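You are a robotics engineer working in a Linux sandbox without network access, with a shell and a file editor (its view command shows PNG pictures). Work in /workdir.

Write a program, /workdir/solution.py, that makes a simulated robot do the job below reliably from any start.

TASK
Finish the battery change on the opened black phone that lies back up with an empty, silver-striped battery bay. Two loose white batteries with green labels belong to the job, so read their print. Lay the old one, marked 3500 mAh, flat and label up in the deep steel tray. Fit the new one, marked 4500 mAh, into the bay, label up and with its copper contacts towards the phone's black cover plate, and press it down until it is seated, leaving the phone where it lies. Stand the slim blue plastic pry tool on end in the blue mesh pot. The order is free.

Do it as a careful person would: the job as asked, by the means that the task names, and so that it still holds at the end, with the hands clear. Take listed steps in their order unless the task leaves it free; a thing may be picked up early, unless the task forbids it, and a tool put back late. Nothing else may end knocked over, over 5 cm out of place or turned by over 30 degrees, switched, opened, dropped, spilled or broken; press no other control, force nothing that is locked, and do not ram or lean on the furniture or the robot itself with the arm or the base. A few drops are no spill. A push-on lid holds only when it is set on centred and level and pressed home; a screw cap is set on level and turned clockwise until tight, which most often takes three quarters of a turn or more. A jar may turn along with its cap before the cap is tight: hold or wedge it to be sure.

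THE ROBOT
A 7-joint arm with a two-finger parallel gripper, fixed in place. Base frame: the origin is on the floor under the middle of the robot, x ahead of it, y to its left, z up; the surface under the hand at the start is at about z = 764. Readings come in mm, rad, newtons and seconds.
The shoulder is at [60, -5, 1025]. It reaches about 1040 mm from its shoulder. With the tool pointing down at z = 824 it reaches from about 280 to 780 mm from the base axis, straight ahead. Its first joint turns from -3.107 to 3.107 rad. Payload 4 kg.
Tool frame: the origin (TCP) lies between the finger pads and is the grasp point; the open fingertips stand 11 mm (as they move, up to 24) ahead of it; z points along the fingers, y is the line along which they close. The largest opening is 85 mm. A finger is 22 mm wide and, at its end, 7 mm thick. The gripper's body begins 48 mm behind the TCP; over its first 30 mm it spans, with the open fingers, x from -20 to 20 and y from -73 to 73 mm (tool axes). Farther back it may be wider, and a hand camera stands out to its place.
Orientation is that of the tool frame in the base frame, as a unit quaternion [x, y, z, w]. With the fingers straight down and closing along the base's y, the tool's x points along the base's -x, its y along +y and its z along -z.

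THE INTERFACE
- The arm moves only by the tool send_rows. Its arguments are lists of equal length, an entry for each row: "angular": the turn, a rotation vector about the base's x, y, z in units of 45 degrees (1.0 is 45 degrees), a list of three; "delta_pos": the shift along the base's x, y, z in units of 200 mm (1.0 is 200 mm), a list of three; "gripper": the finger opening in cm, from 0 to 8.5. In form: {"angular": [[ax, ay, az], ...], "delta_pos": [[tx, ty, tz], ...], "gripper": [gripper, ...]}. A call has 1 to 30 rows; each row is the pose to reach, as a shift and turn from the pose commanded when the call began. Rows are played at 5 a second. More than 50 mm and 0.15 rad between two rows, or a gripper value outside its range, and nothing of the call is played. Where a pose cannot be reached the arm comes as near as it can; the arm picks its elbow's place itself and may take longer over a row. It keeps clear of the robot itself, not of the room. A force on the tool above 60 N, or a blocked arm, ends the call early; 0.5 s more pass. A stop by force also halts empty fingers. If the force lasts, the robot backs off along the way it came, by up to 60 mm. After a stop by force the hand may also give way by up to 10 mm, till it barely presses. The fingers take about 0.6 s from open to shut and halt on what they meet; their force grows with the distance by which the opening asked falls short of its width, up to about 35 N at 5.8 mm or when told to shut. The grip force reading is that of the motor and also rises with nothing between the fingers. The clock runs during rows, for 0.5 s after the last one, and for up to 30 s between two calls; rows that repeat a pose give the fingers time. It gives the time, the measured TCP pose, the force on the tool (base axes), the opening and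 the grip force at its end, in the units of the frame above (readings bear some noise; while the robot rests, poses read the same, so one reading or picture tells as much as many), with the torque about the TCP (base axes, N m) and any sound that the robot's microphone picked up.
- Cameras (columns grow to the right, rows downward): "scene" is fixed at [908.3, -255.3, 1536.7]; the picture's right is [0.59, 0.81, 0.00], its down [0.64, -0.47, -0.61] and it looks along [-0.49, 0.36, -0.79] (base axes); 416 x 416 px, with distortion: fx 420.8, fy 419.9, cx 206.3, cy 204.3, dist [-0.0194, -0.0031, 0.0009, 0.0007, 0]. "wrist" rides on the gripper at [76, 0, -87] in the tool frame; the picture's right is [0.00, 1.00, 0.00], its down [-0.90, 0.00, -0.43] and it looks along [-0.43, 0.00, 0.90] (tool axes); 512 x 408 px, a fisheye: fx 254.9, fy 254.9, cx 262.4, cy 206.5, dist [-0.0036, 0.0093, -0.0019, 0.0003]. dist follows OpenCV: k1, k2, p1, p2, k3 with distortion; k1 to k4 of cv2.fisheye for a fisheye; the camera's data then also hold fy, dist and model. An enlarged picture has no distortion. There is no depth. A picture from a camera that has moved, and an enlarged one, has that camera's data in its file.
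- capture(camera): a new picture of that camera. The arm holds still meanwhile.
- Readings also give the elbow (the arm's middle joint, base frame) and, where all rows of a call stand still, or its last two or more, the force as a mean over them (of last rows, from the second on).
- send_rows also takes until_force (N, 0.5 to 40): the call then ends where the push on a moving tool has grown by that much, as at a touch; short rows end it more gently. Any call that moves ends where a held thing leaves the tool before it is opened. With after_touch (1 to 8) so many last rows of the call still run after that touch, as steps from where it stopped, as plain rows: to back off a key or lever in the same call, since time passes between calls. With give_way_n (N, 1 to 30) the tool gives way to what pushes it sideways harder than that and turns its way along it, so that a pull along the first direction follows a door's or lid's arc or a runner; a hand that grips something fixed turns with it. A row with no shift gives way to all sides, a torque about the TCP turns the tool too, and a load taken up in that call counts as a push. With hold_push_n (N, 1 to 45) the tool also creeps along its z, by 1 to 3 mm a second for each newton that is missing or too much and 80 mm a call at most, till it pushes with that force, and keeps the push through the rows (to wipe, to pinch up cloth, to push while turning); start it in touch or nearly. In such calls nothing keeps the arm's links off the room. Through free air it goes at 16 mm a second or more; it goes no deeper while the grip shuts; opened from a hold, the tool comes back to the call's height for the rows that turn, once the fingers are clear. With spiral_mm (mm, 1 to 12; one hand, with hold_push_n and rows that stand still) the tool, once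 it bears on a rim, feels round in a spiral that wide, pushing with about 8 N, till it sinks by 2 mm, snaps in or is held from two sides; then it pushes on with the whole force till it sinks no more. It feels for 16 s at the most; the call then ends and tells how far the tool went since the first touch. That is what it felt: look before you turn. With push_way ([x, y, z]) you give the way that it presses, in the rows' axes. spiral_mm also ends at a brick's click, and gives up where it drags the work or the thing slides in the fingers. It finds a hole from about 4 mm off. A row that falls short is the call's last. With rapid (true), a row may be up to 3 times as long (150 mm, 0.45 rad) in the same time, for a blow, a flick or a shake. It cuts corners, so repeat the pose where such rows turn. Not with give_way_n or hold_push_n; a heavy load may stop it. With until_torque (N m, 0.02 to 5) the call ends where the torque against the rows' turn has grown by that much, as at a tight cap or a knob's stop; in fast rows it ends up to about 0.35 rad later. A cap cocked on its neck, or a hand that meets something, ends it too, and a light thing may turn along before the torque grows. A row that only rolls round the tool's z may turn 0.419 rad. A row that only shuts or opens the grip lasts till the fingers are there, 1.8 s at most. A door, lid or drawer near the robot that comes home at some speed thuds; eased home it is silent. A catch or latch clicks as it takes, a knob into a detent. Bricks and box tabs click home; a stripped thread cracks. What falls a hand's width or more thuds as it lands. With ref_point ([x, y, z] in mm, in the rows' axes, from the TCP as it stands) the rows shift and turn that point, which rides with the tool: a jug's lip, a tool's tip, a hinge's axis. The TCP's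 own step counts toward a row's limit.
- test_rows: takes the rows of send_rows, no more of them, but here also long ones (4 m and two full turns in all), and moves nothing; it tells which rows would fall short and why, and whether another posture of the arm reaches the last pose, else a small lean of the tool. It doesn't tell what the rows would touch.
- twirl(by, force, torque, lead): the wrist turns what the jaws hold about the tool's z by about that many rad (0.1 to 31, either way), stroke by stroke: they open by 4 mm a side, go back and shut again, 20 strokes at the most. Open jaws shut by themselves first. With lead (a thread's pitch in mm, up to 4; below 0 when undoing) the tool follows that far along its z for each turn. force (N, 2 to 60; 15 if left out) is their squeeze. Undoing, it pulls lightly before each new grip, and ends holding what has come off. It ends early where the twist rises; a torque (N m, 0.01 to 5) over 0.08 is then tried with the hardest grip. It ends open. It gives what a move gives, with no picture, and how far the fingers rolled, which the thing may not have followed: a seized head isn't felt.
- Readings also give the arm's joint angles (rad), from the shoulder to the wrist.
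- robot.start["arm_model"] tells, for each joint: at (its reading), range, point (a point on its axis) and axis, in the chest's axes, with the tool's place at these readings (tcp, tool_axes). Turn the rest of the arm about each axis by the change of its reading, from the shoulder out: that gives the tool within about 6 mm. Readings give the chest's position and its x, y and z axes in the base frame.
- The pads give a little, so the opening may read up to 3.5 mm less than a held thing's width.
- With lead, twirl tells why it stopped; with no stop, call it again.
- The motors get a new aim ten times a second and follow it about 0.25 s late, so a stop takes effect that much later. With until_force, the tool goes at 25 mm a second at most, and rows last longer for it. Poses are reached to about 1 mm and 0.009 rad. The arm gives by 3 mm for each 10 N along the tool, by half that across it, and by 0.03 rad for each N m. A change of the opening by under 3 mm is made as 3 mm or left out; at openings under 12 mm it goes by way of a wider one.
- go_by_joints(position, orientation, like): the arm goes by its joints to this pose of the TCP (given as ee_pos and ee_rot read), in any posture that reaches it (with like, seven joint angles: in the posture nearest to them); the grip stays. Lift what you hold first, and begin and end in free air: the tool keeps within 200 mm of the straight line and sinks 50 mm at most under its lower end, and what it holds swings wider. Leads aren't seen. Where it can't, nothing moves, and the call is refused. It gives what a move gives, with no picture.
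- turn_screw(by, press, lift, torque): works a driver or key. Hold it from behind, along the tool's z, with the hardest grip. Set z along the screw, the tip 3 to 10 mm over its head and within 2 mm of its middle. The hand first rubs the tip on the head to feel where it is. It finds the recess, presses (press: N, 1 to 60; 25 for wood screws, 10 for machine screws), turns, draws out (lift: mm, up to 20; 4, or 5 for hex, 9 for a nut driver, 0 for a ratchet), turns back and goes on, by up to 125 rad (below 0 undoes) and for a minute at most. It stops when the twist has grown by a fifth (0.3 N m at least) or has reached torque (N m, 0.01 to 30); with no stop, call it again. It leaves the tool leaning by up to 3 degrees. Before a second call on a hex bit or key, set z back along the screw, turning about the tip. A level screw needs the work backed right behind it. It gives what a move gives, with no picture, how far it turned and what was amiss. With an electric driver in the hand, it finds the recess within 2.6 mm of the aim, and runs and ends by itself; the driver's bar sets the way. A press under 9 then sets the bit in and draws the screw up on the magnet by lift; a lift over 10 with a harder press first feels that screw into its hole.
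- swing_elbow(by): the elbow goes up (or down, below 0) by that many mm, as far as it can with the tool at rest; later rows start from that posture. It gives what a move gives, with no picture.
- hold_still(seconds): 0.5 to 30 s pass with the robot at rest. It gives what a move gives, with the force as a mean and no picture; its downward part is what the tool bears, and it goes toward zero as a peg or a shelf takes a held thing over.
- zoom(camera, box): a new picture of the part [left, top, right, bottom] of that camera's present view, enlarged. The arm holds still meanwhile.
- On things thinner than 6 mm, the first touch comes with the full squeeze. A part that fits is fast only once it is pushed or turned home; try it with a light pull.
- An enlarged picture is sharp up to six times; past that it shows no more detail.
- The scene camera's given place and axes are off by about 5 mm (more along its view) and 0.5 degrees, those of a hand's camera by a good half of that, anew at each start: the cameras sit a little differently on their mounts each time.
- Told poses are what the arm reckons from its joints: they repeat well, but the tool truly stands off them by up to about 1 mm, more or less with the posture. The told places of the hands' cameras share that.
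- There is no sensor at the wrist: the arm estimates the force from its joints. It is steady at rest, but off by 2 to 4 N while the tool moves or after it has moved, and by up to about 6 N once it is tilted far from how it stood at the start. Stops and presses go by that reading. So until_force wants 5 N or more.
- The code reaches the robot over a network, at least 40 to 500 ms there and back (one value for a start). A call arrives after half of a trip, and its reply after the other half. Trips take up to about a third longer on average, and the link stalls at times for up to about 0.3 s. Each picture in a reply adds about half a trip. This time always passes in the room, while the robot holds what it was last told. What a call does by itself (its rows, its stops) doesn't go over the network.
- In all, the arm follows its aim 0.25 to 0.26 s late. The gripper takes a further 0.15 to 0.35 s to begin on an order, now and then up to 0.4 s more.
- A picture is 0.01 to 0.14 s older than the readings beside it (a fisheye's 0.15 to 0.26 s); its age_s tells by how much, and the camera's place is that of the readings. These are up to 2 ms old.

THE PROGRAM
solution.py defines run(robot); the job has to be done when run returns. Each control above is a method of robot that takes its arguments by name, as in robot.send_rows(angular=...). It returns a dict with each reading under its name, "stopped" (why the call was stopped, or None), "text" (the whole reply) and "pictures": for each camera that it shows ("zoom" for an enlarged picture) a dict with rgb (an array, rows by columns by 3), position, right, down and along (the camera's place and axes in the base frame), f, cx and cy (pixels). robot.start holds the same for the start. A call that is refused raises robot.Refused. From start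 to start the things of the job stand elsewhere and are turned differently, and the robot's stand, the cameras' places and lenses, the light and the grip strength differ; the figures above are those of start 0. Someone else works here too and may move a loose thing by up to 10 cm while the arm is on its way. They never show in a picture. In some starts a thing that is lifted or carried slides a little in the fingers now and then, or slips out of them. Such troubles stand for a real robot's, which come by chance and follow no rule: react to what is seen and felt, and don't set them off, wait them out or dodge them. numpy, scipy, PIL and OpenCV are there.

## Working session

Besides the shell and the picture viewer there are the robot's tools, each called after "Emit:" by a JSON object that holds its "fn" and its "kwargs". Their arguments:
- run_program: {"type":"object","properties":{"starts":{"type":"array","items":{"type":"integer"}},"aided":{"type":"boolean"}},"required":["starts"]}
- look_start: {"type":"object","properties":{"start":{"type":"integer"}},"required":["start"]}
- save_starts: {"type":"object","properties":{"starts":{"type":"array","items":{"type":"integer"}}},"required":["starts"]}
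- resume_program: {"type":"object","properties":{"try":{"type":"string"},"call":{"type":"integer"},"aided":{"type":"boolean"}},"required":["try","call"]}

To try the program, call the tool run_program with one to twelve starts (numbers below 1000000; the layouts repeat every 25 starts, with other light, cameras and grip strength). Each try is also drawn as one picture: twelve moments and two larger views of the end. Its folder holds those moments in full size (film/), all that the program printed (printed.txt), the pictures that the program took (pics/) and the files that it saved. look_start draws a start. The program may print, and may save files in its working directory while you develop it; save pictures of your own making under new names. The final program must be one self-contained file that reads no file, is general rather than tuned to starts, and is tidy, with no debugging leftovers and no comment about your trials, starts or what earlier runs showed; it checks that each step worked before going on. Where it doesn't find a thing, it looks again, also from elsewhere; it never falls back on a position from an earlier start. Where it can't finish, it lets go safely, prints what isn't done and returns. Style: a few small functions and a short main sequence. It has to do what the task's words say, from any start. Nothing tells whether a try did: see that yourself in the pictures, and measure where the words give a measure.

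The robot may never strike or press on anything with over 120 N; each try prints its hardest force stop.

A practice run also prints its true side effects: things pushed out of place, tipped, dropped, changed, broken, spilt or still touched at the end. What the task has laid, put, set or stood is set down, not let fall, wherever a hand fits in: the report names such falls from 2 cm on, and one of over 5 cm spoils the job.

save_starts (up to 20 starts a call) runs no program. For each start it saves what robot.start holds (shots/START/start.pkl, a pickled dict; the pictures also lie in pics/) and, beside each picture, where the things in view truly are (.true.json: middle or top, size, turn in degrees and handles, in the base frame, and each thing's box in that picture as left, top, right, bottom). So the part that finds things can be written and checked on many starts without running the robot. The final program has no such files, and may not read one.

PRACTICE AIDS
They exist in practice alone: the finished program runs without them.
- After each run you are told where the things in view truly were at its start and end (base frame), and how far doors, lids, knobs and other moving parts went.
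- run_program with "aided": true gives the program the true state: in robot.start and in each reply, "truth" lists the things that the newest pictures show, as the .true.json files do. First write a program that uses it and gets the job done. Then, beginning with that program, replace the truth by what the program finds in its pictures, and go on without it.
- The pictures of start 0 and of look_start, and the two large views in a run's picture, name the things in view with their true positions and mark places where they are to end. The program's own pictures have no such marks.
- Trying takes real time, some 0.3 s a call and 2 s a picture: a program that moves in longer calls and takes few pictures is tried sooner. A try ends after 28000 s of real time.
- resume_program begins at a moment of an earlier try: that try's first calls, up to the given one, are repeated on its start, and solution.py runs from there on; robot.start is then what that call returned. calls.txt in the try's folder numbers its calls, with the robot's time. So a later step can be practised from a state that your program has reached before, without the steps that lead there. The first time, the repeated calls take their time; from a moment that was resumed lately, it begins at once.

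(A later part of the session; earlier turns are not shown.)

View /workdir/runs/033_start124/film.png

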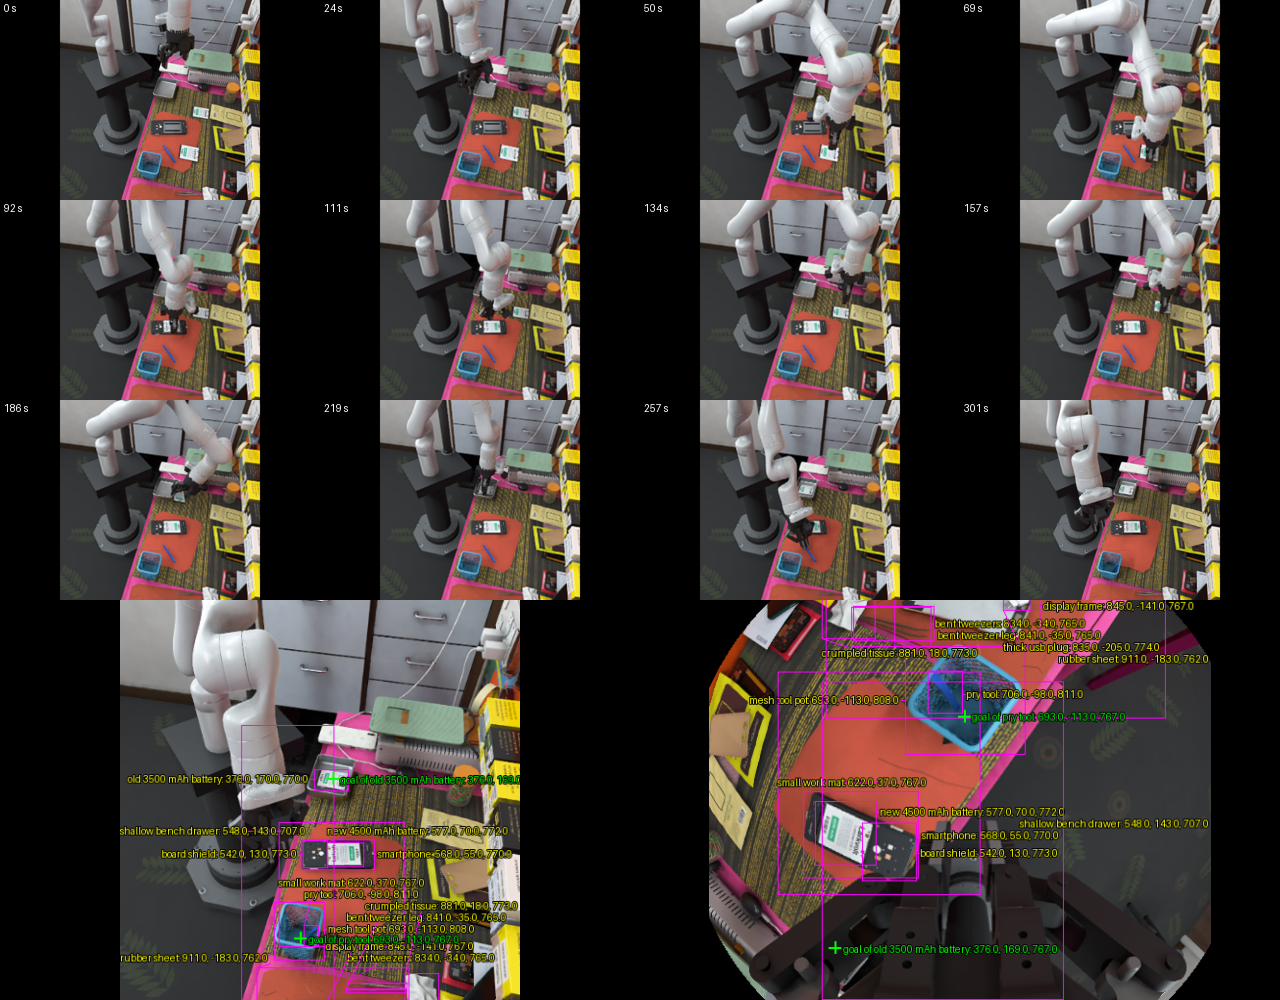

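```bash
cd /workdir && wc -l solution.py && python -c "import ast;ast.parse(open('solution.py').read())" && sed -n 1,380p solution.py
```

```text
1081 solution.py
"""Finish a phone's battery change: old battery into the tray, new one into the bay, pry tool into the pot.

Lengths are in mm and angles in degrees. A thing's pose is that of the middle of its upper face, with x along
its length. The hand's pose is that of the TCP, with x towards its camera and z up the arm.
"""
from collections import namedtuple
from copy import copy
from functools import partial
from itertools import combinations, product

import cv2
import numpy as np
from scipy.optimize import least_squares
from scipy.spatial import ConvexHull
from scipy.spatial.transform import Rotation

UP = np.array([0.0, 0.0, 1.0])
BENCH = 764.0                 # rough height of the bench; contacts are found by touch
TRAVEL = BENCH + 130          # the empty hand clears everything on the bench at this height


class Trouble(Exception):
    """A step did not work out and has to be looked at again."""


class Missing(Trouble):
    """A thing was looked for all over the bench and not found."""


def require(condition, trouble):
    if not condition:
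        raise Trouble(trouble)


# ---------------------------------------------------------------- geometry

def wrap(angle, period=360):
    return (angle + period / 2) % period - period / 2


def unit(angle):
    return np.array([np.cos(np.radians(angle)), np.sin(np.radians(angle)), 0.0])


def bearing(vector):
    return np.degrees(np.arctan2(vector[1], vector[0]))


def flat_length(vector):
    return np.hypot(vector[0], vector[1])


def at_height(point, z):
    return np.array([point[0], point[1], z])


def turn(yaw, pitch=0.0, roll=0.0):
    return Rotation.from_euler("ZYX", [yaw, pitch, roll], degrees=True).as_matrix()


class Pose(namedtuple("Pose", "p yaw pitch roll", defaults=(0.0, 0.0))):
    @classmethod
    def of(cls, p, axes):
        return cls(np.array(p, float), *Rotation.from_matrix(axes).as_euler("ZYX", degrees=True))

    @property
    def axes(self):
        return turn(self.yaw, self.pitch, self.roll)

    @property
    def lean(self):
        return np.degrees(np.arccos(np.clip(self.axes[2, 2], -1, 1)))

    def to_base(self, points):
        return self.p + np.asarray(points) @ self.axes.T

    def to_own(self, points):
        return (np.asarray(points) - self.p) @ self.axes

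    def moved(self, vector):
        return self._replace(p=self.p + vector)

    def carried(self, before, after):
        """Where this pose ends up if it rides with something that goes from one pose to another."""
        return Pose.of(after.to_base(before.to_own(self.p)), after.axes @ before.axes.T @ self.axes)


ORIGIN = Pose(np.zeros(3), 0.0)


def wrist_turn(hand):
    """About where the arm's last joint stands; its range ends near half a turn either way."""
    return wrap(hand.yaw - bearing(hand.p))


def between(start, end, shares):
    """Hand poses on a straight way, turning the way round that keeps the last joint within its range."""
    change = np.array(end[1:]) - start[1:]
    near = abs(wrap(change[0])) < 25
    change[0] = wrap(change[0]) if near else bearing(end.p) + wrist_turn(end) - start.yaw
    return [Pose(start.p + k * (end.p - start.p), *(start[1:] + k * change)) for k in shares]


def along(stops, count=6):
    """Hand poses on the way through several stops."""
    poses = [stops[0]._replace(yaw=bearing(stops[0].p) + wrist_turn(stops[0]))]
    for stop in stops[1:]:
        poses += between(poses[-1], stop, np.linspace(0, 1, count + 1)[1:])
    return poses


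def overhead(hand, z):
    """The same pose at another height, drawn in where the arm would not reach so far."""
    return hand._replace(p=at_height(hand.p * min(1.0, 750 / flat_length(hand.p)), z))


def lookout(point, height):
    """A pose that looks down on a point of the bench, with all of the hand on its near side."""
    place = np.clip(flat_length(point) - 100, 350, 740) * unit(bearing(point))
    return Pose(at_height(place, BENCH + height), bearing(point), -15)


# ---------------------------------------------------------------- the arm and its camera

class Arm:
    def __init__(self, robot):
        self.robot, self.state, self.opening = robot, robot.start, 85.0
        self.sounds = ""
        self.lens = lens = robot.start["pictures"]["wrist"]
        self.camera_place = self.hand.to_own(lens["position"])
        self.camera_axes = np.array([lens["right"], lens["down"], lens["along"]]) @ self.hand.axes
        self.camera_error = np.zeros(3)

    @property
    def hand(self):
        """The measured pose; its yaw counts whole turns the way the last joint does."""
        hand = Pose.of(self.state["ee_pos"], Rotation.from_quat(self.state["ee_rot"]).as_matrix() * [1, -1, -1])
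        near = bearing(hand.p) + np.degrees(self.state["joint angles"][6])
        return hand._replace(yaw=near + wrap(hand.yaw - near))

    @property
    def width(self):
        return self.state["gripper_width"]

    @property
    def push(self):
        return np.array(self.state.get("mean force", self.state["contact_force"]), float)

    def rows(self, start, poses):
        turns = Rotation.from_matrix([pose.axes @ start.axes.T for pose in poses]).as_rotvec(degrees=True)
        return dict(delta_pos=[((pose.p - start.p) / 200).tolist() for pose in poses],
                    angular=(turns / 45).tolist(), gripper=[self.opening / 10] * len(poses))

    def reaches(self, stops):
        """Whether the arm gets through these poses with a little reach to spare."""
        way = along([self.hand, *(stop.moved(10 * unit(bearing(stop.p))) for stop in stops)], 30 // len(stops))
        return "would fall short" not in self.robot.test_rows(**self.rows(way[0], way[1:]))["text"]

    def go(self, target, step=40.0, rest=1, **options):
        """Move in a straight line, easing in and out; tell whether a touch ended the move."""
        start = self.hand
        end = between(start, target, [1.0])[0]
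        rows = max(np.linalg.norm(end.p - start.p) / step, np.linalg.norm(np.subtract(end[1:], start[1:])) / 7.5)
        speeds = [0.5] + [1.0] * int(rows) + [0.5]
        poses = [start] + between(start, target, [*np.cumsum(speeds) / sum(speeds)] + [1.0] * rest)
        for first in range(0, len(poses) - 1, 30):
            self.state = self.robot.send_rows(**self.rows(poses[first], poses[first + 1:first + 31]), **options)
            self.sounds += str(self.state.get("heard", ""))
            require("out of reach" not in self.state["text"], "a pose is out of the arm's reach")
            if self.state["stopped"]:
                require("as was asked" in self.state["stopped"], self.state["stopped"].split(";")[0])
                return True
        return False

    def unwind(self, target):
        """Go to a pose in free air with the elbow up, so that it is the last joint that turns the hand."""
        orientation = Rotation.from_matrix(target.axes * [1, -1, -1]).as_quat()
        like = [float(np.radians(bearing(target.p))), 0.2, 0.0, 1.5, 0.0, 1.2, 0.0]
        self.state = self.robot.go_by_joints(position=target.p.tolist(), orientation=orientation.tolist(), like=like)

    def settle(self, target):
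        """Go to a pose and correct what the arm missed it by."""
        for _ in range(3):
            require(not self.go(target, step=5, rest=2, until_force=15), "something is in the hand's way")
            if np.linalg.norm(self.hand.p - target.p) < 0.4:
                break

    def rise(self, height, step=40.0, **options):
        return self.go(self.hand.moved(height * UP), step, **options)

    def touch(self, depth, up=UP):
        """Go down slowly by this much at most; tell whether something was met."""
        return self.go(self.hand.moved(-depth * up), step=2.5, until_force=6)

    def set_opening(self, opening):
        self.opening = opening
        self.rise(0, rest=2)

    def look(self, point, radius):
        """An enlarged picture of the hand's camera that takes in this much round a point."""
        ring = self.hand.to_own([point + radius * unit(a) for a in range(0, 360, 30)])
        rays = (ring - self.camera_place) @ self.camera_axes.T
        off_axis = np.hypot(rays[:, 0], rays[:, 1])
        pixels = rays[:, :2] * (self.lens["f"] * np.arctan2(off_axis, rays[:, 2]) / off_axis)[:, None]
        pixels = np.clip(pixels, [-170, -195], 170) + [self.lens["cx"], self.lens["cy"]]
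        low, high = pixels.min(0), pixels.max(0)
        return self.zoom(np.r_[low, np.maximum(high, low + 30)])

    def zoom(self, box):
        reply = self.robot.zoom(camera="wrist", box=[int(v) for v in box])
        self.sounds += str(reply.get("heard", ""))
        return View(reply["pictures"]["zoom"], box, self.hand.axes @ self.camera_error)


class View:
    """An undistorted picture with its camera."""

    def __init__(self, picture, box=None, error=0.0):
        self.rgb, self.box = np.asarray(picture["rgb"], np.float32), box
        self.eye = np.array(picture["position"], float) - error
        lens = np.array([[picture["f"], 0, picture["cx"]], [0, picture["f"], picture["cy"]], [0, 0, 1]])
        self.matrix = lens @ np.array([picture["right"], picture["down"], picture["along"]])

    def pixels(self, points):
        rays = (points - self.eye) @ self.matrix.T
        return rays[..., :2] / np.maximum(rays[..., 2:], 1e-6)

    def shows(self, points):
        pixels = self.pixels(points)
        return bool(np.all((pixels > 0) & (pixels < self.rgb.shape[1::-1])))

    def rays(self, pixels):
        pixels = np.asarray(pixels, float)
        return np.concatenate([pixels, np.ones_like(pixels[..., :1])], -1) @ np.linalg.inv(self.matrix).T

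    def from_above(self, image, pose, length, width, mm):
        """Resample an image in a pose's plane: columns run along its x, rows along its y."""
        size = np.array([round(length / mm), round(width / mm)])
        corner = pose.to_base(np.append(-(size - 1) / 2 * mm, 0))
        plane = np.column_stack([pose.axes[:, 0] * mm, pose.axes[:, 1] * mm, corner - self.eye])
        return cv2.warpPerspective(image, self.matrix @ plane, tuple(size.tolist()),
                                   flags=cv2.INTER_LINEAR | cv2.WARP_INVERSE_MAP)


# ---------------------------------------------------------------- what the things look like

def whiteness(rgb):
    return rgb.min(2)


def brightness(rgb):
    return rgb.max(2)


def coloured(rgb, first_hue, last_hue, least_saturation):
    hue, saturation, value = cv2.split(cv2.cvtColor(cv2.GaussianBlur(rgb, (0, 0), 0.8), cv2.COLOR_RGB2HSV))
    return np.float32((hue > first_hue) & (hue < last_hue) & (saturation > least_saturation) & (value > 30))


def deep_blue(rgb, least_saturation=0.3):
    return coloured(rgb, 213, 242, least_saturation)


def green(rgb):
    return cv2.morphologyEx(coloured(rgb, 130, 175, 0.3), cv2.MORPH_CLOSE, np.ones((3, 3)))


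def cyanness(rgb):
    return np.maximum(rgb[..., 1:].min(2) - rgb[..., 0], 0)


def outline(length, width, x=0.0, y=0.0, z=0.0, corner=0.0, dark=False):
    """Edge points of a rounded rectangle, each with the way the shade rises there."""
    rows = []
    for angle, out, along in (0, length, width), (90, width, length), (180, length, width), (270, width, length):
        normal, tangent, half = unit(angle), unit(angle + 90), along / 2 - corner
        count = int(np.ceil(half / 1.5))
        rows += [(out / 2 * normal + half * (2 * i + 1 - count) / count * tangent, normal) for i in range(count)]
        if corner:
            pivot = (out / 2 - corner) * normal + half * tangent
            rows += [(pivot + corner * unit(angle + a), unit(angle + a)) for a in (15, 45, 75)]
    return np.array([[*(p + [x, y, z]), *(n if dark else -n)] for p, n in rows])


def body(length, width, height, x=0.0, corner=0.0):
    """Points on the walls of an upright box."""
    levels = np.arange(0, height, 8.0)
    return np.vstack([outline(length, width, x, z=-level, corner=corner)[:, :3] for level in levels])


# period: the turn after which it looks the same; sure: the share of its edges that has to be seen
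Kind = namedtuple("Kind", "height period shade sure edges body")

STRIPES = [outline(65.8, 7.25, y=y, z=-4.5, dark=True) for y in (18.1, -18.1)]
PLATE_MARKS = [outline(11.1, 11.1, 51.2, corner=5.55), outline(6.5, 6.5, 67.0, 10.4),
               outline(7.0, 7.0, 67.7, -3.5), outline(8.7, 5.8, 55.6, -10.9)]

BATTERY = Kind(4, 360, whiteness, 0.55,
               np.vstack([outline(69.9, 58.9, 2.6), outline(10.4, 35.7, -14.1, dark=True)]), body(76, 60, 4))
PHONE = Kind(7, 360, brightness, 0.55,        # its pose is that of the bay, with x towards the cover plate
             np.vstack([outline(153, 70, 17.5, z=-1, corner=8, dark=True), *STRIPES, *3 * PLATE_MARKS]),
             body(156, 72, 7, 17.5, corner=8))
BAY = PHONE._replace(period=180, sure=0.85, edges=np.vstack(STRIPES), body=body(80, 62, 4))
TRAY = Kind(30, 180, whiteness, 0.7, outline(128, 98.4, corner=10),
            np.vstack([body(130, 100, 30, corner=10), body(120, 90, 30, corner=6)]))
POT = Kind(85, 90, cyanness, 0.55,
           np.vstack([outline(74, 74, corner=13), outline(64.6, 64.6, corner=8, dark=True)]),
           np.vstack([body(74, 74, 85, corner=13), body(63, 63, 85, corner=8)]))
PRY = Kind(6, 180, deep_blue, None, None, body(87, 8, 6))
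THINGS = {"old": BATTERY, "new": BATTERY, "phone": PHONE, "tray": TRAY, "pot": POT, "pry": PRY}

# the strokes of the first digit on a battery's label, to the right of and above that digit's middle
DIGIT_PLACE = (-14.1, 13.7, 0.0)
DIGITS = {
    "old": [(-1.0, 1.3), (-0.6, 1.9), (0.2, 2.1), (1.0, 1.9), (1.3, 1.2), (0.9, 0.5), (0.0, 0.1),
            (0.9, -0.2), (1.4, -0.9), (1.1, -1.6), (0.2, -1.9), (-0.6, -1.7), (-1.0, -1.0)],
    "new": [(1.0, -2.0), (1.0, 2.1), (0.6, 2.1), (-1.2, -0.9), (1.8, -0.9)]}


# ---------------------------------------------------------------- finding things in a picture

def candidates(view, kind, middle, span):
    """Rough poses in a square of the bench where the picture's edges run like those of the thing."""
    mm, plane = 2.0, Pose(middle, 0.0)
    half = int(np.linalg.norm(kind.edges[:, :2], axis=1).max() / mm) + 1
    span += 2 * half * mm
    image = cv2.GaussianBlur(np.log(kind.shade(view.rgb) + 20), (0, 0), 1.0)
    image = cv2.GaussianBlur(view.from_above(image, plane, span, span, mm), (0, 0), 0.8)
    slope = np.dstack(np.gradient(image)[::-1])
    slope /= np.linalg.norm(slope, axis=2, keepdims=True) + 0.04
    yaws, scores = np.arange(0, kind.period, 5.0), []
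    for yaw in yaws:
        pattern = np.zeros((2 * half + 1, 2 * half + 1, 2), np.float32)
        columns, rows = np.round(kind.edges[:, :3] @ turn(yaw)[:2].T / mm).astype(int).T + half
        pattern[rows, columns] = kind.edges[:, 3:] @ turn(yaw)[:2].T
        scores.append(cv2.matchTemplate(slope, pattern, cv2.TM_CCORR))
    best, best_yaw = np.max(scores, 0), yaws[np.argmax(scores, 0)]
    for _ in range(4):
        row, column = np.unravel_index(best.argmax(), best.shape)
        offset = (np.array([column, row]) - (len(best) - 1) / 2) * mm
        yield Pose(middle + np.append(offset, 0), best_yaw[row, column])
        cv2.circle(best, (int(column), int(row)), 10, -1e3, -1)


def trace_edges(view, image, points, normals, reach):
    """For each edge point, the pixel nearby where the shade rises most steeply, and whether the rise is clear."""
    steps = np.arange(-reach - 1, reach + 1.01, 0.2)
    pixels = view.pixels(points[:, None] + normals[:, None] * steps[:, None]).astype(np.float32)
    values = cv2.remap(image, pixels, None, cv2.INTER_LINEAR, borderValue=np.nan)
    values = cv2.GaussianBlur(values, (9, 1), 2)
    rise = np.nan_to_num(np.gradient(values, axis=1))
    peak = 5 + (rise * (1 - 0.3 * (steps / reach) ** 2))[:, 5:-5].argmax(1)
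    index = np.arange(len(points))
    before, at, after = (rise[index, peak + k] for k in (-1, 0, 1))
    offset = steps[peak] + 0.2 * np.clip((after - before) / np.maximum(4 * at - 2 * (before + after), 1e-6), -1, 1)
    clear = values[index, peak + 5] + 10 > 1.15 * (values[index, peak - 5] + 10)
    return view.pixels(points + normals * offset[:, None]), clear


Fit = namedtuple("Fit", "pose seen")      # seen: the share of the edges that lie where they belong


def fit(view, kind, pose):
    """Refine a pose on the picture's edges. Only a battery may lean."""
    image = cv2.GaussianBlur(kind.shade(view.rgb), (0, 0), 0.7)
    points, normals = kind.edges[:, :3], kind.edges[:, 3:]
    first = values = np.r_[pose.p, pose[1:]]
    hold = np.array(4 * [0.01] + 2 * [0.05 if kind is BATTERY else 100.0])

    def gaps(v):
        axes = turn(*v[3:])
        eye, own_rays = (view.eye - v[:3]) @ axes, rays @ axes
        met = eye + own_rays * (points[:, 2:] - eye[2]) / own_rays[:, 2:]
        return np.sum((met - points) * normals, 1)

    for reach in 4.0, 3.0, 2.0, 1.2:
        pixels, clear = trace_edges(view, image, pose.to_base(points), normals @ pose.axes.T, reach)
        rays = view.rays(pixels)
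        values = least_squares(lambda v: np.r_[gaps(v)[clear], hold * (v - first)], values,
                               loss="cauchy", f_scale=reach / 5, max_nfev=25).x
```

```bash
cd /workdir && sed -n 380,760p solution.py
```

```text
                               loss="cauchy", f_scale=reach / 5, max_nfev=25).x
        pose = Pose(values[:3], *values[3:])
    return Fit(pose, np.mean(clear & (np.abs(gaps(values)) < 0.7)))


def clearest(fits, kind):
    return [pose for pose, seen in sorted(fits, key=lambda found: -found.seen) if seen >= kind.sure]


def bars(view, colour, middle, span):
    """Pose, length and width of each patch of a colour, as it appears at the height of a point.

    Glare can cut a bar in two, so pairs of patches that fill much of their common outline count as well.
    """
    mm = 0.4
    mask = np.uint8(view.from_above(colour(view.rgb), Pose(middle, 0.0), span, span, mm) > 0.5)
    patches = [patch for patch in cv2.findContours(mask, cv2.RETR_EXTERNAL, cv2.CHAIN_APPROX_SIMPLE)[0]
               if cv2.contourArea(patch) * mm ** 2 > 25]
    for group in [*combinations(patches, 2), *combinations(patches, 1)]:
        centre, sides, angle = cv2.minAreaRect(np.vstack(group))
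        if len(group) == 1 or sum(map(cv2.contourArea, group)) > 0.45 * sides[0] * sides[1]:
            place = middle + np.append((np.array(centre) - (len(mask) - 1) / 2) * mm, 0)
            yield Pose(place, angle + 90 * (sides[1] > sides[0])), (max(sides) + 1) * mm, (min(sides) + 1) * mm


def fit_round_label(view, label):
    """Fit a battery round a green label, trying level and leaning poses until one matches well."""
    fits, leans = [], [(0, 0)] + [lean for a in (25, -25, 45, -45) for lean in ((a, 0), (0, a))]
    for lean, side in product(leans, (90, -90)):
        guess = Pose(label.p, label.yaw + side, *lean)
        fits.append(fit(view, BATTERY, guess._replace(p=guess.to_base([14.1, 0, 0]))))
        if fits[-1].seen > 0.9:
            break
    return max(fits, key=lambda found: found.seen)


def shines(view, tray):
    """Whether a place is brighter than its surroundings, as bare steel is."""
    patch = view.from_above(whiteness(view.rgb), tray, 210, 180, 2.0) + 10
    return np.median(patch[24:-24, 24:-24]) > 1.3 * np.median(patch)


def find(view, kind, middle, span):
    """The things of a kind that the picture shows in a level square round a point, the clearest first."""
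    if kind is PRY:
        found = bars(view, deep_blue, middle - 3 * UP, span + 90)
        shortest = 83 - np.linalg.norm(view.eye - middle) / 28      # from afar its thin ends fade away
        return [pose.moved(3 * UP) for pose, length, width in found if shortest < length < 98 and 4 < width < 14]
    if kind is BATTERY:
        found = bars(view, green, middle, span + 70)
        fits = [fit_round_label(view, pose) for pose, length, width in found if 20 < length < 45 and width < 16]
    else:
        fits = [fit(view, kind, rough) for rough in candidates(view, kind, middle, span)]
    return [pose for pose in clearest(fits, kind)
            if -20 < pose.p[2] - middle[2] < 40 and (kind is not TRAY or shines(view, pose))]


def find_again(view, kind, pose):
    """The thing's exact pose, if the picture shows it close to this one."""
    if kind is PRY:
        found = find(view, PRY, pose.p, 30)
    else:
        found = clearest([fit(view, kind, pose.moved([x, y, 0])) for x, y in product((0, 6, -6), repeat=2)], kind)
    for fitted in found:
        turned = wrap(fitted.yaw - pose.yaw, kind.period)
        if abs(turned) < 8 and np.linalg.norm(fitted.p - pose.p) < 16:
            return fitted._replace(yaw=pose.yaw + turned)
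    return None


def far_end(view, line):
    """How far along a level line the end of the pry tool appears."""
    parts = [(line.to_own(pose.p), length) for pose, length, _ in bars(view, deep_blue, line.p, 150)
             if abs(wrap(pose.yaw - line.yaw, 180)) < 15]
    ends = [place[0] + length / 2 for place, length in parts if abs(place[1]) < 11]
    require(ends, "pry is not to be seen in the fingers")
    return max(ends)


def read_label(view, battery):
    """Tell the old battery (3500) from the new one (4500) by its first digit; None where it is unclear."""
    place = Pose(np.array(DIGIT_PLACE), -90).carried(ORIGIN, battery)
    patch = view.from_above(whiteness(view.rgb), place, 4.8, 6.6, 0.1)
    scores = {}
    for name, strokes in DIGITS.items():
        glyph = np.zeros((56, 38), np.float32)
        cv2.polylines(glyph, [np.round(np.array(strokes) * 10 + [17, 27]).astype(np.int32)], False, 1.0, 8)
        scores[name] = cv2.matchTemplate(patch, cv2.GaussianBlur(glyph, (0, 0), 2.5), cv2.TM_CCOEFF_NORMED).max()
    worse, better = sorted(scores, key=scores.get)
    return better if scores[better] > max(0.7, scores[worse] + 0.15) else None


# ---------------------------------------------------------------- the hand's shape

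# rise: how far the lower of the two gripped spots lies above the thing's middle
Grip = namedtuple("Grip", "hand opening width rise")


def tip_reach(opening):
    """How far the fingertips stand ahead of the TCP."""
    return float(np.interp(opening, [20, 40, 60, 70, 85], [24.2, 22.4, 18.8, 16.1, 11.0]))


def hand_parts(opening):
    """Boxes round one half of the hand: from and to in x, in the distance from its middle plane, and in z."""
    jaw = opening / 2
    return np.array([[-11, 11, jaw, jaw + 8, -tip_reach(opening), -6], [-11, 11, jaw, jaw + 13, -6, 8],
                     [-13, 13, jaw, jaw + 21, 8, 20], [-13, 13, 0, jaw + 32, 20, 30],
                     [-18, 18, 0, min(jaw + 48, 75), 30, 48], [-20, 20, 0, min(jaw + 58, 75), 48, 86],
                     [-55, 97, 0, 45, 84, 170]])


def fingertips(hand, opening):
    """The corners of the two fingers' ends."""
    return hand.to_base([[x, side * (opening / 2 + y), -tip_reach(opening)]
                         for x, y, side in product((-11, 11), (0, 7), (-1, 1))])


def box_round(kind):
    low, high = kind.body.min(0), kind.body.max(0)
    return np.array([[low[0], high[0], 0, high[1], -kind.height, 0]])


def gap_to(boxes, points):
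    points = np.column_stack([points[:, 0], abs(points[:, 1]), points[:, 2]])[:, None]
    outside = np.maximum(np.maximum(boxes[:, 0::2] - points, points - boxes[:, 1::2]), 0)
    return np.linalg.norm(outside, axis=2).min(initial=np.inf)


def grip_on(thing, kind, place, side, pitch, roll=0, play=8.5):
    """The hand astride a thing, with the lowest corner of its fingertips level with the thing's underside."""
    width = 2 * np.max(kind.body @ unit(side + 90))
    axes, opening = turn(side, pitch, roll), width + play
    tip = axes @ [11 * np.sign(pitch), 0, -tip_reach(opening)]
    hand = Pose(place * unit(side) + (opening / 2 * abs(axes[2, 1]) - kind.height) * UP - tip, side, pitch, roll)
    spots = thing.to_base([place * unit(side) + width / 2 * unit(side + a) for a in (90, -90)])
    return Grip(hand.carried(ORIGIN, thing), opening, width, spots[:, 2].min() - thing.p[2])


def levelled(pose):
    return Pose(pose.p, pose.yaw) if pose.lean < 2.5 else pose


# ---------------------------------------------------------------- what is known about the bench

SEARCH_HEIGHT = 350
SEARCH_POINTS = [radius * unit(azimuth) for radius, azimuth in
                 [(610, 20), (610, -5), (610, 45), (450, 45), (450, 10), (450, -25), (640, -25), (680, 10)]]
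NEARBY = [(0, 0, 0), (0, 110, 0), (0, -110, 0), (-90, 0, 0), (60, 0, 0)]      # ahead and to the left of a place


class Bench:
    """Where the things of the job were first and last seen, and which of them is in the hand."""

    def __init__(self, arm):
        self.arm, self.poses, self.first_poses, self.fresh, self.load = arm, {}, {}, set(), None
        self.patch = np.zeros((0, 3))      # the sides of the outline round the things where they were first seen
        self.bad_spots = []       # where the fingers came down in vain
        self.tried = []           # the grips that were tried since a thing was last in the hand

    def note(self, name, pose):
        self.poses[name] = pose
        self.fresh.add(name)
        self.first_poses.setdefault(name, pose)
        bodies = [first.to_base(THINGS[thing].body) for thing, first in self.first_poses.items()]
        self.patch = ConvexHull(np.vstack(bodies)[:, :2]).equations

    def which_battery(self, pose):
        for name in "old", "new":
            if name in self.fresh and flat_length(self.poses[name].p - pose.p) < 8:
                return name
        view = self.arm.look(pose.p, 55)
        return read_label(view, fit(view, BATTERY, pose).pose)

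    def overlook(self, point, height):
        """Look down on a point and note the things in view."""
        self.arm.go(lookout(point, height), rest=2)
        view = self.arm.look(at_height(point, BENCH), height)

        def sightings(kind):
            found = find(view, kind, at_height(point, BENCH + 3 + kind.height), 2 * height)
            return [pose for pose in found if view.shows(pose.to_base(kind.body)) and self.stray(pose.p[None]) < 250]

        for pose in sightings(BATTERY):
            if name := self.which_battery(pose):
                self.note(name, pose)
        for name in "phone", "tray", "pot", "pry":
            if name not in self.fresh or view.shows(self.poses[name].to_base(THINGS[name].body)):
                for pose in sightings(THINGS[name])[:1]:
                    self.note(name, pose)

    def search(self, names, points, height):
        for point in points:
            if not self.fresh.issuperset(names):
                self.overlook(point, height)

    def locate(self, name):
        """Take a fresh look at a thing: where it was, then from other sides, then all over the bench."""
        self.fresh.discard(name)
        if name in self.poses:
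            last = self.poses[name].p
            self.search([name], Pose(last, bearing(last)).to_base(NEARBY), 190)
        self.search([name], SEARCH_POINTS, SEARCH_HEIGHT)
        if name not in self.fresh:
            raise Missing(f"{name} is not to be seen")
        return self.poses[name]

    def known(self, name):
        return self.poses[name] if name in self.fresh else self.locate(name)

    def confirm(self, name, kind=None):
        """Measure a thing closely from where the hand is; with a load, by the edges ahead of the fingers."""
        kind, last = kind or THINGS[name], self.poses[name]
        if self.load:
            kind = kind._replace(edges=kind.edges[self.arm.hand.to_own(last.to_base(kind.edges[:, :3]))[:, 0] > 10])
        pose = find_again(self.arm.look(last.p, np.abs(kind.body[:, :2]).max() + 20), kind, last)
        if not pose:
            self.fresh.discard(name)
            raise Trouble(f"{name} is not where it was")
        self.poses[name] = pose
        return pose

    def unload(self):
        """The load leaves the hand about here; where it comes to rest has yet to be seen."""
        self.poses[self.load.name] = self.load.pose_with(self.arm.hand)
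        self.fresh.discard(self.load.name)
        self.load = None

    def front(self):
        """The robot's side of the row that the things form along the bench: the hand may lean that way."""
        places = np.array([pose.p[:2] for pose in self.first_poses.values()])
        across = np.linalg.svd(places - places.mean(0))[2][1]
        return bearing(-across * np.sign(across @ places.mean(0)))

    def allows(self, hand):
        """Whether the last joint is within its range and the wrist stays out of the space behind the things."""
        back = -unit(self.front())
        rearmost = max(pose.p @ back for pose in self.first_poses.values())
        return abs(wrist_turn(hand)) < 168 and hand.to_base([0, 0, 280]) @ back < rearmost + 60

    def stray(self, points):
        """How far points lie outside the patch that the things first took up; other clutter may lie there."""
        return np.max(points[:, :2] @ self.patch[:, :2].T + self.patch[:, 2], initial=0)

    def lies_over(self, name, pose):
        """Whether a pose's middle lies within a thing's outline."""
        return name in self.poses and not gap_to(box_round(THINGS[name]), self.poses[name].to_own([pose.p]) * [1, 1, 0])

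    def obstacles(self, *but):
        bodies = [pose.to_base(THINGS[name].body) for name, pose in self.poses.items() if name not in but]
        return np.vstack([np.zeros((0, 3)), *bodies])

    def space(self, name, pose):
        """The least distance to the other things if a thing lay at this pose."""
        points = pose.to_base(THINGS[name].body)
        return min(gap_to(box_round(THINGS[other]), place.to_own(points))
                   for other, place in self.poses.items() if other != name)

    def room(self, name, pose, grip):
        """The least distance to the other things as the hand comes down on a thing at this pose."""
        points = self.obstacles(name, *(flat for flat in ("phone", "old", "new") if self.lies_over(flat, pose)))
        points = np.vstack([points[pose.to_own(points)[:, 2] > 1.5 - THINGS[name].height], *self.bad_spots])
        hands = along([overhead(grip.hand.moved(30 * pose.axes[:, 2]), TRAVEL), grip.hand])
        return min(gap_to(hand_parts(grip.opening), hand.to_own(points)) for hand in hands)


class Load:
    """A thing in the fingers. Its pose is kept as if the hand still stood where it took hold."""

    def __init__(self, arm, name, pose, opening):
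        self.arm, self.name, self.opening, self.hand, self.width = arm, name, opening, arm.hand, arm.width
        self.pose = self.origin = pose
        self.first_view = arm.look(pose.p, 65)

    @property
    def held(self):
        return self.arm.width > (1 if self.name == "pry" else self.width - 4)

    def pose_with(self, hand):
        return self.pose.carried(self.hand, hand)

    def hand_for(self, target):
        return self.hand.carried(self.pose, target)

    def gap(self, hand, points):
        """The least distance from the hand and this load to some points."""
        return min(gap_to(box_round(THINGS[self.name]), self.pose_with(hand).to_own(points)),
                   gap_to(hand_parts(self.opening), hand.to_own(points)))

    def lowest(self, hand):
        return self.pose_with(hand).to_base(THINGS[self.name].body)[:, 2].min() - THINGS[self.name].height

    def measure(self):
        """See how the thing sits in the fingers now."""
        require(self.held, f"{self.name} slipped out of the fingers")
        view = copy(self.first_view)
        view.rgb = self.arm.zoom(view.box).rgb
        pose = self.pry_pose(view) if self.name == "pry" else self.battery_pose(view)
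        require(pose.carried(self.origin, ORIGIN).lean < 25, f"{self.name} has swung round in the fingers")
        self.pose = pose

    def battery_pose(self, view):
        pose, seen = fit(view, BATTERY, self.pose)
        if seen < 0.65:      # it has slid or swung too far to be followed
            found = find(view, BATTERY, self.pose.p, 60)
            require(found, f"{self.name} is not to be seen in the fingers")
            pose = found[0]
        return pose

    def pry_pose(self, view):
        """It can swing round the pads; the line of sight to its free end tells how far."""
        middle = Pose(self.origin.p - 3 * UP, self.hand.yaw)
        first_end, end = far_end(self.first_view, middle), far_end(view, middle)
        pads, eye = middle.to_own(self.hand.to_base([0, 0, -21])) * [1, 0, 0], middle.to_own(view.eye)
        pitches = np.arange(-20, 60, 0.5)
        swings = [Pose(pads - turn(0, pitch) @ pads, 0.0, pitch) for pitch in pitches]
        rays = np.array([swing.to_base([first_end, 0, 0]) for swing in swings]) - eye
        misses = np.abs(eye[0] - rays[:, 0] * eye[2] / rays[:, 2] - end)
        swing = swings[np.argmin(misses + 0.35 * np.abs(pitches))]      # a swing counts only where it clearly shows
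        return Pose(middle.to_base(swing.to_base(3 * UP)), middle.yaw, swing.pitch)


# ---------------------------------------------------------------- getting ready

def raise_arm(bench):
    bench.arm.go(overhead(bench.arm.hand, BENCH + SEARCH_HEIGHT))
    bench.arm.unwind(lookout(SEARCH_POINTS[0], SEARCH_HEIGHT))


def survey(bench):
    bench.search(THINGS, SEARCH_POINTS, SEARCH_HEIGHT)


def calibrate(bench):
    """Find how the camera sits on the hand, from the phone as it is seen from three sides."""
    arm, phone = bench.arm, bench.locate("phone")
    places, terms = [], []
    for side, pitch in (0, 0), (-60, -20), (-120, 0):
        hand = Pose(phone.p, bearing(phone.p) + side, pitch)
        arm.go(hand.moved(hand.axes @ [-20, 0, 125]), rest=2)
        places.append(bench.confirm("phone", BAY).p)
        terms.append(np.hstack([np.eye(3), arm.hand.axes]))
    solution, misfit = np.linalg.lstsq(np.vstack(terms), np.hstack(places), rcond=None)[:2]
    require(misfit[0] < 2, "the phone was moved while it was being measured")
    arm.camera_error += solution[3:]
    bench.poses["phone"] = bench.poses["phone"]._replace(p=solution[:3])


# ---------------------------------------------------------------- picking, carrying and setting down

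def any_grips(kind, pose):
    """Each way to take hold of a thing just to move it, with its cost."""
    shares, rolls = ((0, -0.4, -0.85), (0, 10, -10)) if kind is PRY else ((0, 0.35, -0.35, 0.7, -0.7), (0,))
    for side, share, pitch, roll in product((0, 90, 180, 270), shares, (0, -12, 12, -24, -36), rolls):
        grip = grip_on(pose, kind, share * np.max(kind.body @ unit(side)), side, pitch, roll, play=7)
        if grip.opening <= 85:
            yield 2 * abs(share) + abs(pitch) / 18 + abs(roll) / 5, grip


def choose_grip(bench, name, options, margin):
    """Of (cost, grip) options, the best that is clear of the bench and the neighbours and within reach, if any."""
    pose, ranked = levelled(bench.poses[name]), []
    underside = pose.to_base(THINGS[name].body)[:, 2].min() - THINGS[name].height
    for cost, grip in options:
        tips = fingertips(grip.hand, grip.opening)
        sunk = max(1.3 - grip.rise, 0) if bench.lies_over("phone", pose) else 0      # it may lie partly in the bay
        if bench.allows(grip.hand) and sunk < 1.8 and tips[:, 2].min() > underside - 2:
            room = bench.room(name, pose, grip)
            failures = sum(np.allclose(grip.hand.axes, other.hand.axes, atol=0.05) for other in bench.tried)
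            if room > margin:
                ranked.append((cost + 4 * sunk + 12 / room + bench.stray(tips) / 8 + 2 * failures, grip))
    return next((grip for _, grip in sorted(ranked, key=lambda option: option[0]) if in_reach(bench, grip)), None)


def in_reach(bench, grip):
    return bench.arm.reaches([overhead(grip.hand, TRAVEL), grip.hand.moved(30 * UP), grip.hand.moved(-5 * UP)])


def come_astride(bench, name, grip):
    """Come down round a thing until the fingertips touch; give its pose and how far short of it they stopped."""
    arm, planned = bench.arm, levelled(bench.poses[name])
```

```bash
cd /workdir && sed -n 760,1100p solution.py
```

```text
    arm, planned = bench.arm, levelled(bench.poses[name])
    up, arm.opening = planned.axes[:, 2], grip.opening
    arm.go(overhead(grip.hand.moved(30 * up), TRAVEL))
    arm.go(grip.hand.moved(30 * up), rest=2)
    pose = levelled(bench.confirm(name))
    hand = grip.hand.carried(planned, pose)
    arm.settle(hand.moved(14 * up))
    touched = arm.touch(22 if pose.lean < 8 else 17, up)
    short = (arm.hand.p - hand.p) @ up
    if touched and name == "pry":      # its height is known only by touch
        pose, short = pose.moved(short * UP), 0
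    return pose, short, touched


def pick(bench, name, grip):
    """Grip a thing and lift it clear. Where the fingers come down in vain, later grips keep off that spot."""
    arm = bench.arm
    bench.tried.append(grip)
    pose, short, touched = come_astride(bench, name, grip)
    if short < 6:
        arm.rise(-2 * touched)
        arm.set_opening(max(grip.width - 8.5, 0))
    if short >= 6 or abs(arm.width - grip.width) > 3:
        bench.bad_spots.append(fingertips(arm.hand.moved(2 * UP), grip.opening))
        arm.set_opening(grip.opening)
        raise Trouble(f"the fingers missed {name}")
    bench.load, bench.tried = Load(arm, name, pose, grip.opening), []
    arm.rise(7, step=1.5)
    arm.rise(10, step=5, rest=2)
    bench.load.measure()


def way_to(bench, hand):
    """Stops on the lowest way to a pose on which hand and load clear everything."""
    start, load, points = bench.arm.hand, bench.load, bench.obstacles(bench.load.name)
    for z in min(start.p[2], hand.p[2]) + np.arange(0, 200, 5):
        stops = [end if end.p[2] >= z else overhead(end, z) for end in (start, hand)]
        if all(load.lowest(pose) > BENCH + 10 and load.gap(pose, points) > 8 for pose in along(stops, 20)):
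            break
    return [stop for stop in stops if stop is not start and stop is not hand] + [hand]


def carry(bench, hand):
    for stop in way_to(bench, hand):
        bench.arm.go(stop, step=25, rest=2)


def set_down(bench, target, height):
    """Lower the load onto a pose from this height above it, by touch, and let go."""
    arm, load = bench.arm, bench.load
    carry(bench, load.hand_for(target).moved(height * UP))
    load.measure()
    arm.settle(load.hand_for(target).moved(height * UP))
    if height > 15:
        arm.go(load.hand_for(target).moved(10 * UP), step=10)
    require(arm.touch(30), f"{load.name} met nothing to rest on")
    let_go(bench)


def let_go(bench):
    arm, load = bench.arm, bench.load
    bench.unload()
    arm.set_opening(load.opening)
    if load.width + 5 < arm.width < load.opening - 1:      # the fingers are caught between walls
        arm.set_opening(arm.width - 3.5)
    arm.rise(10, step=4)
    withdraw(arm)


def withdraw(arm):
    arm.go(overhead(arm.hand, max(arm.hand.p[2] + 30, TRAVEL)), step=25)


def free_place(bench, name, grip, grips):
    """The hand's pose for laying a thing held with this grip in the open, with room for the best of those grips."""
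    pose, kind, options = levelled(bench.poses[name]), THINGS[name], []
    ways = [(first.p - pose.p) * share for first in bench.first_poses.values() for share in (0.15, 0.3, 0.5, 0.75, 1)]
    for way, yaw in product(ways, range(0, 360, 15)):
        target = Pose(at_height(pose.p + way, BENCH + 3 + kind.height), yaw)
        laying, space = grip._replace(hand=grip.hand.carried(pose, target)), bench.space(name, target)
        if space > 12 and bench.allows(laying.hand):
            cost, taking = min(grips(bench, target), key=lambda option: option[0], default=(np.inf, laying))
            room = min(space, bench.room(name, target, laying), bench.room(name, target, taking))
            effort = flat_length(way) / 60 + abs(wrist_turn(laying.hand) - wrist_turn(grip.hand)) / 60
            spots = np.vstack([target.to_base(kind.body), *(fingertips(*each[:2]) for each in (laying, taking))])
            if room > 8 and bench.allows(taking.hand):
                options.append((cost + effort + 100 / room + bench.stray(spots), laying, taking))
    for _, laying, taking in sorted(options, key=lambda option: option[0])[:60]:
        if in_reach(bench, laying) and in_reach(bench, taking):
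            return laying.hand
    raise Trouble(f"there is no free place for {name}")


def take(bench, name, grips):
    """Pick a thing up with one of the grips that its job needs; where it is hemmed in, first lay it out in the open."""
    pose, margin = levelled(bench.known(name)), 7 if name == "pry" else 3
    grip = choose_grip(bench, name, grips(bench, pose), margin)
    if not grip:
        grip = choose_grip(bench, name, any_grips(THINGS[name], pose), margin / 2)
        if not grip:
            bench.bad_spots.clear()
            raise Trouble(f"there is no room to take hold of {name}")
        hand = free_place(bench, name, grip, grips)
        pick(bench, name, grip)
        set_down(bench, bench.load.pose_with(hand), 13)
        grip = choose_grip(bench, name, grips(bench, levelled(bench.locate(name))), margin)
        require(grip, f"{name} is still hemmed in")
    pick(bench, name, grip)


def empty_hand(bench, put_back):
    """Set down what is still held, at its former place or else right here, and take the hand clear."""
    arm, load = bench.arm, bench.load
    if load and load.held:
        if put_back:
            carry(bench, load.hand.moved(15 * UP))
        arm.touch(arm.hand.p[2] - BENCH)
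        return let_go(bench)
    if load:
        bench.unload()
    withdraw(arm)


# ---------------------------------------------------------------- the batteries

def battery_grips(bench, battery, sides=(0, 180)):
    """Best across its width, near its middle, with room to spare and with the camera on the open side."""
    for place, side, pitch, play in product((0, 10, -10, 20, -20), sides, (0, 12, -12), (8.5, 5.5)):
        grip = grip_on(battery, BATTERY, place, side, pitch, play=play)
        facing_back = abs(wrap(grip.hand.yaw - bench.front())) > 90
        yield abs(place) / 8 + abs(pitch) / 4 + side % 180 / 30 + 2 * (play < 8) + facing_back, grip


def bay_grips(bench, battery):
    """Those grips with which the wrist can also turn the battery to match the bay."""
    return [(cost, grip) for cost, grip in battery_grips(bench, battery, (0, 90, 180, 270))
            if bench.allows(grip.hand.carried(battery, bench.poses["phone"]))]


def touch_middle(bench, name):
    """Set the shut fingertips on the middle of a battery."""
    arm, battery = bench.arm, bench.poses[name]
    hand = Pose(battery.p + tip_reach(0) * UP, bearing(battery.p))
    arm.opening = 85
    arm.go(overhead(hand, TRAVEL))
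    arm.go(hand.moved(30 * UP - 20 * unit(hand.yaw)), rest=2)
    require(flat_length(bench.confirm(name).p - battery.p) < 5, f"{name} has been moved")
    arm.set_opening(0)
    clearance = 8 + battery.lean / 4
    arm.go(hand.moved(clearance * UP))
    require(arm.touch(clearance + 12), f"the fingers did not meet {name}")


def in_tray(bench):
    """The old battery's pose on the tray's floor: crosswise, so that the fingers have room."""
    tray = bench.poses["tray"]
    targets = [Pose(tray.p - 22 * UP, tray.yaw + side) for side in (90, -90)]
    turns = np.array([wrist_turn(bench.load.hand_for(target)) for target in targets])
    return targets[np.argmin(np.abs(turns - wrist_turn(bench.arm.hand)) + 360 * (np.abs(turns) > 160))]


def old_is_laid(bench):
    battery = bench.locate("old")
    corners = bench.known("tray").to_own(battery.to_base(BATTERY.body))
    return battery.lean < 6 and np.all(np.abs(corners[:, :2]) < [62, 47]) and corners[:, 2].max() < -10


def slide_flat(bench):
    """Draw a battery that leans in the tray down its slope, under a light push, until it is off the rim."""
    touch_middle(bench, "old")
    arm, downhill = bench.arm, unit(bearing(bench.poses["old"].axes[:, 2]))
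    arm.go(arm.hand.moved(18 * downhill), step=2, rest=2, hold_push_n=7)
    arm.rise(30, step=8)
    withdraw(arm)


def lay_old(bench):
    battery = bench.poses["old"]
    if bench.lies_over("tray", battery) and not choose_grip(bench, "old", any_grips(BATTERY, battery), 3):
        return slide_flat(bench)
    take(bench, "old", battery_grips)
    carry(bench, bench.load.hand_for(in_tray(bench)).moved(36 * UP))
    bench.confirm("tray")
    set_down(bench, in_tray(bench), 36)


def new_is_in_bay(bench):
    battery, bay = bench.locate("new"), bench.known("phone")
    corners = bay.to_own(battery.to_base(BATTERY.body))
    return np.all(np.abs(corners[:, :2]) < [41, 32]) and abs(wrap(battery.yaw - bay.yaw)) < 3


def new_is_seated(bench):
    return "snap" in bench.arm.sounds and new_is_in_bay(bench)


def press_home(bench):
    """Press on the battery's middle, harder step by step, until it snaps in."""
    arm = bench.arm
    touch_middle(bench, "new")
    for _ in range(14):
        if "snap" in arm.sounds or arm.push[2] > 48:
            break
        arm.rise(-2.5, rest=2)
    arm.rise(30, step=8)
    withdraw(arm)


def fit_new(bench):
    if not new_is_in_bay(bench):
        take(bench, "new", bay_grips)
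        hand = bench.load.hand_for(bench.poses["phone"])
        carry(bench, hand.moved(16 * UP - 68 * unit(hand.yaw)))      # held back, so that the camera sees the bay
        set_down(bench, bench.confirm("phone", BAY).moved(4 * UP), 12)
        require(new_is_in_bay(bench), "the new battery did not drop into the bay")
    press_home(bench)


# ---------------------------------------------------------------- the pry tool

def pry_grips(bench, pry):
    """Near one end with the hand leaning to the open side, so that it can be stood up without the hand lying flat."""
    for side, pitch in product((0, 180), (-30, -36, -24)):
        grip = grip_on(pry, PRY, -36.5, side, pitch)
        off_front = abs(wrap(grip.hand.yaw + 180 - bench.front()))
        if off_front < 115:
            yield off_front / 60 + abs(pitch + 32) / 6, grip


def in_pot(pot, side):
    """The pry tool's pose on the pot's floor, leaning a little towards the wall away from the hand."""
    foot = Pose(pot.to_base([0, 0, -POT.height]) - 8 * unit(side), side, 82)
    return foot.moved(foot.axes @ [-43.5, 0, 0])


def beside_pot(bench, hand):
    """Where the pry tool is turned upright for a pose at the pot: low down and well away from the bench's edge."""
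    middle = np.mean([pose.p for pose in bench.first_poses.values()], 0)
    way = 110 * unit(bearing(middle - hand.p)) - 40 * unit(bench.front())
    stops = (hand.moved(way + height * UP) for height in range(20, 100, 10))
    return next((stop for stop in stops if bench.load.gap(stop, bench.obstacles("pry")) > 12), hand.moved(100 * UP))


def choose_side(bench, pot):
    """The side of the pot from which the hand stands the pry tool in: square to a wall, on the open side."""
    def cost(side):
        return abs(wrap(side - bench.front())) / 45 + abs(wrap(side - pot.yaw, 90)) / 15

    for side in sorted(pot.yaw + np.arange(0, 360, 15), key=cost):
        hand = bench.load.hand_for(in_pot(pot, side))
        stops = [beside_pot(bench, hand), hand.moved(100 * UP), hand]
        if all(map(bench.allows, stops)) and bench.arm.reaches(way_to(bench, stops[0]) + stops[1:]):
            return side
    raise Trouble("the pot is out of reach")


def pry_stands(bench):
    """Whether it shows inside the pot's rim; it is too long to lie on the pot's floor."""
    pot = bench.locate("pot")
    if "pry" in bench.fresh and flat_length(bench.poses["pry"].p - pot.p) > 60:      # it lies on the bench
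        return False
    for pose, length, _ in bars(bench.arm.look(pot.p, 75), partial(deep_blue, least_saturation=0.45), pot.p, 130):
        ends = pot.to_own(pose.to_base([[-length / 2, 0, 0], [length / 2, 0, 0]]))
        if length > 10 and np.abs(ends[:, :2]).max() < 38:
            return True
    return False


def stand_pry(bench):
    bench.locate("pry")
    take(bench, "pry", pry_grips)
    side = choose_side(bench, bench.poses["pot"])
    hand = bench.load.hand_for(in_pot(bench.poses["pot"], side))
    carry(bench, beside_pot(bench, hand))
    carry(bench, hand.moved(100 * UP))
    set_down(bench, in_pot(bench.confirm("pot"), side), 100)


# ---------------------------------------------------------------- the job

JOBS = {"the new battery is not seated in the bay": (new_is_seated, fit_new),
        "the old battery does not lie in the tray": (old_is_laid, lay_old),
        "the pry tool does not stand in the pot": (pry_stands, stand_pry)}


def recover(bench):
    for put_back in True, True, False:
        try:
            return empty_hand(bench, put_back)
        except (Trouble, bench.arm.robot.Refused) as trouble:
            print("trouble while emptying the hand:", trouble)


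def attempt(bench, step, tries):
    """Run a step until it works; after each trouble, leave the hand empty and clear."""
    for _ in range(tries):
        try:
            step(bench)
            return True
        except (Trouble, bench.arm.robot.Refused) as trouble:
            print("trouble:", trouble)
            recover(bench)
            if isinstance(trouble, Missing):
                break
    return False


def work_on(is_done, do, bench):
    """Do one part of the job unless it is done already, and see that it worked."""
    if not is_done(bench):
        do(bench)
        require(is_done(bench), "the step did not leave things as it should")


def run(robot):
    bench = Bench(Arm(robot))
    for step in raise_arm, survey, calibrate:
        attempt(bench, step, 3)
    undone = list(JOBS)
    for _ in range(3):
        undone = [job for job in undone if not attempt(bench, partial(work_on, *JOBS[job]), 6)]
    print("\n".join("not done: " + job for job in undone) or "all done")
```

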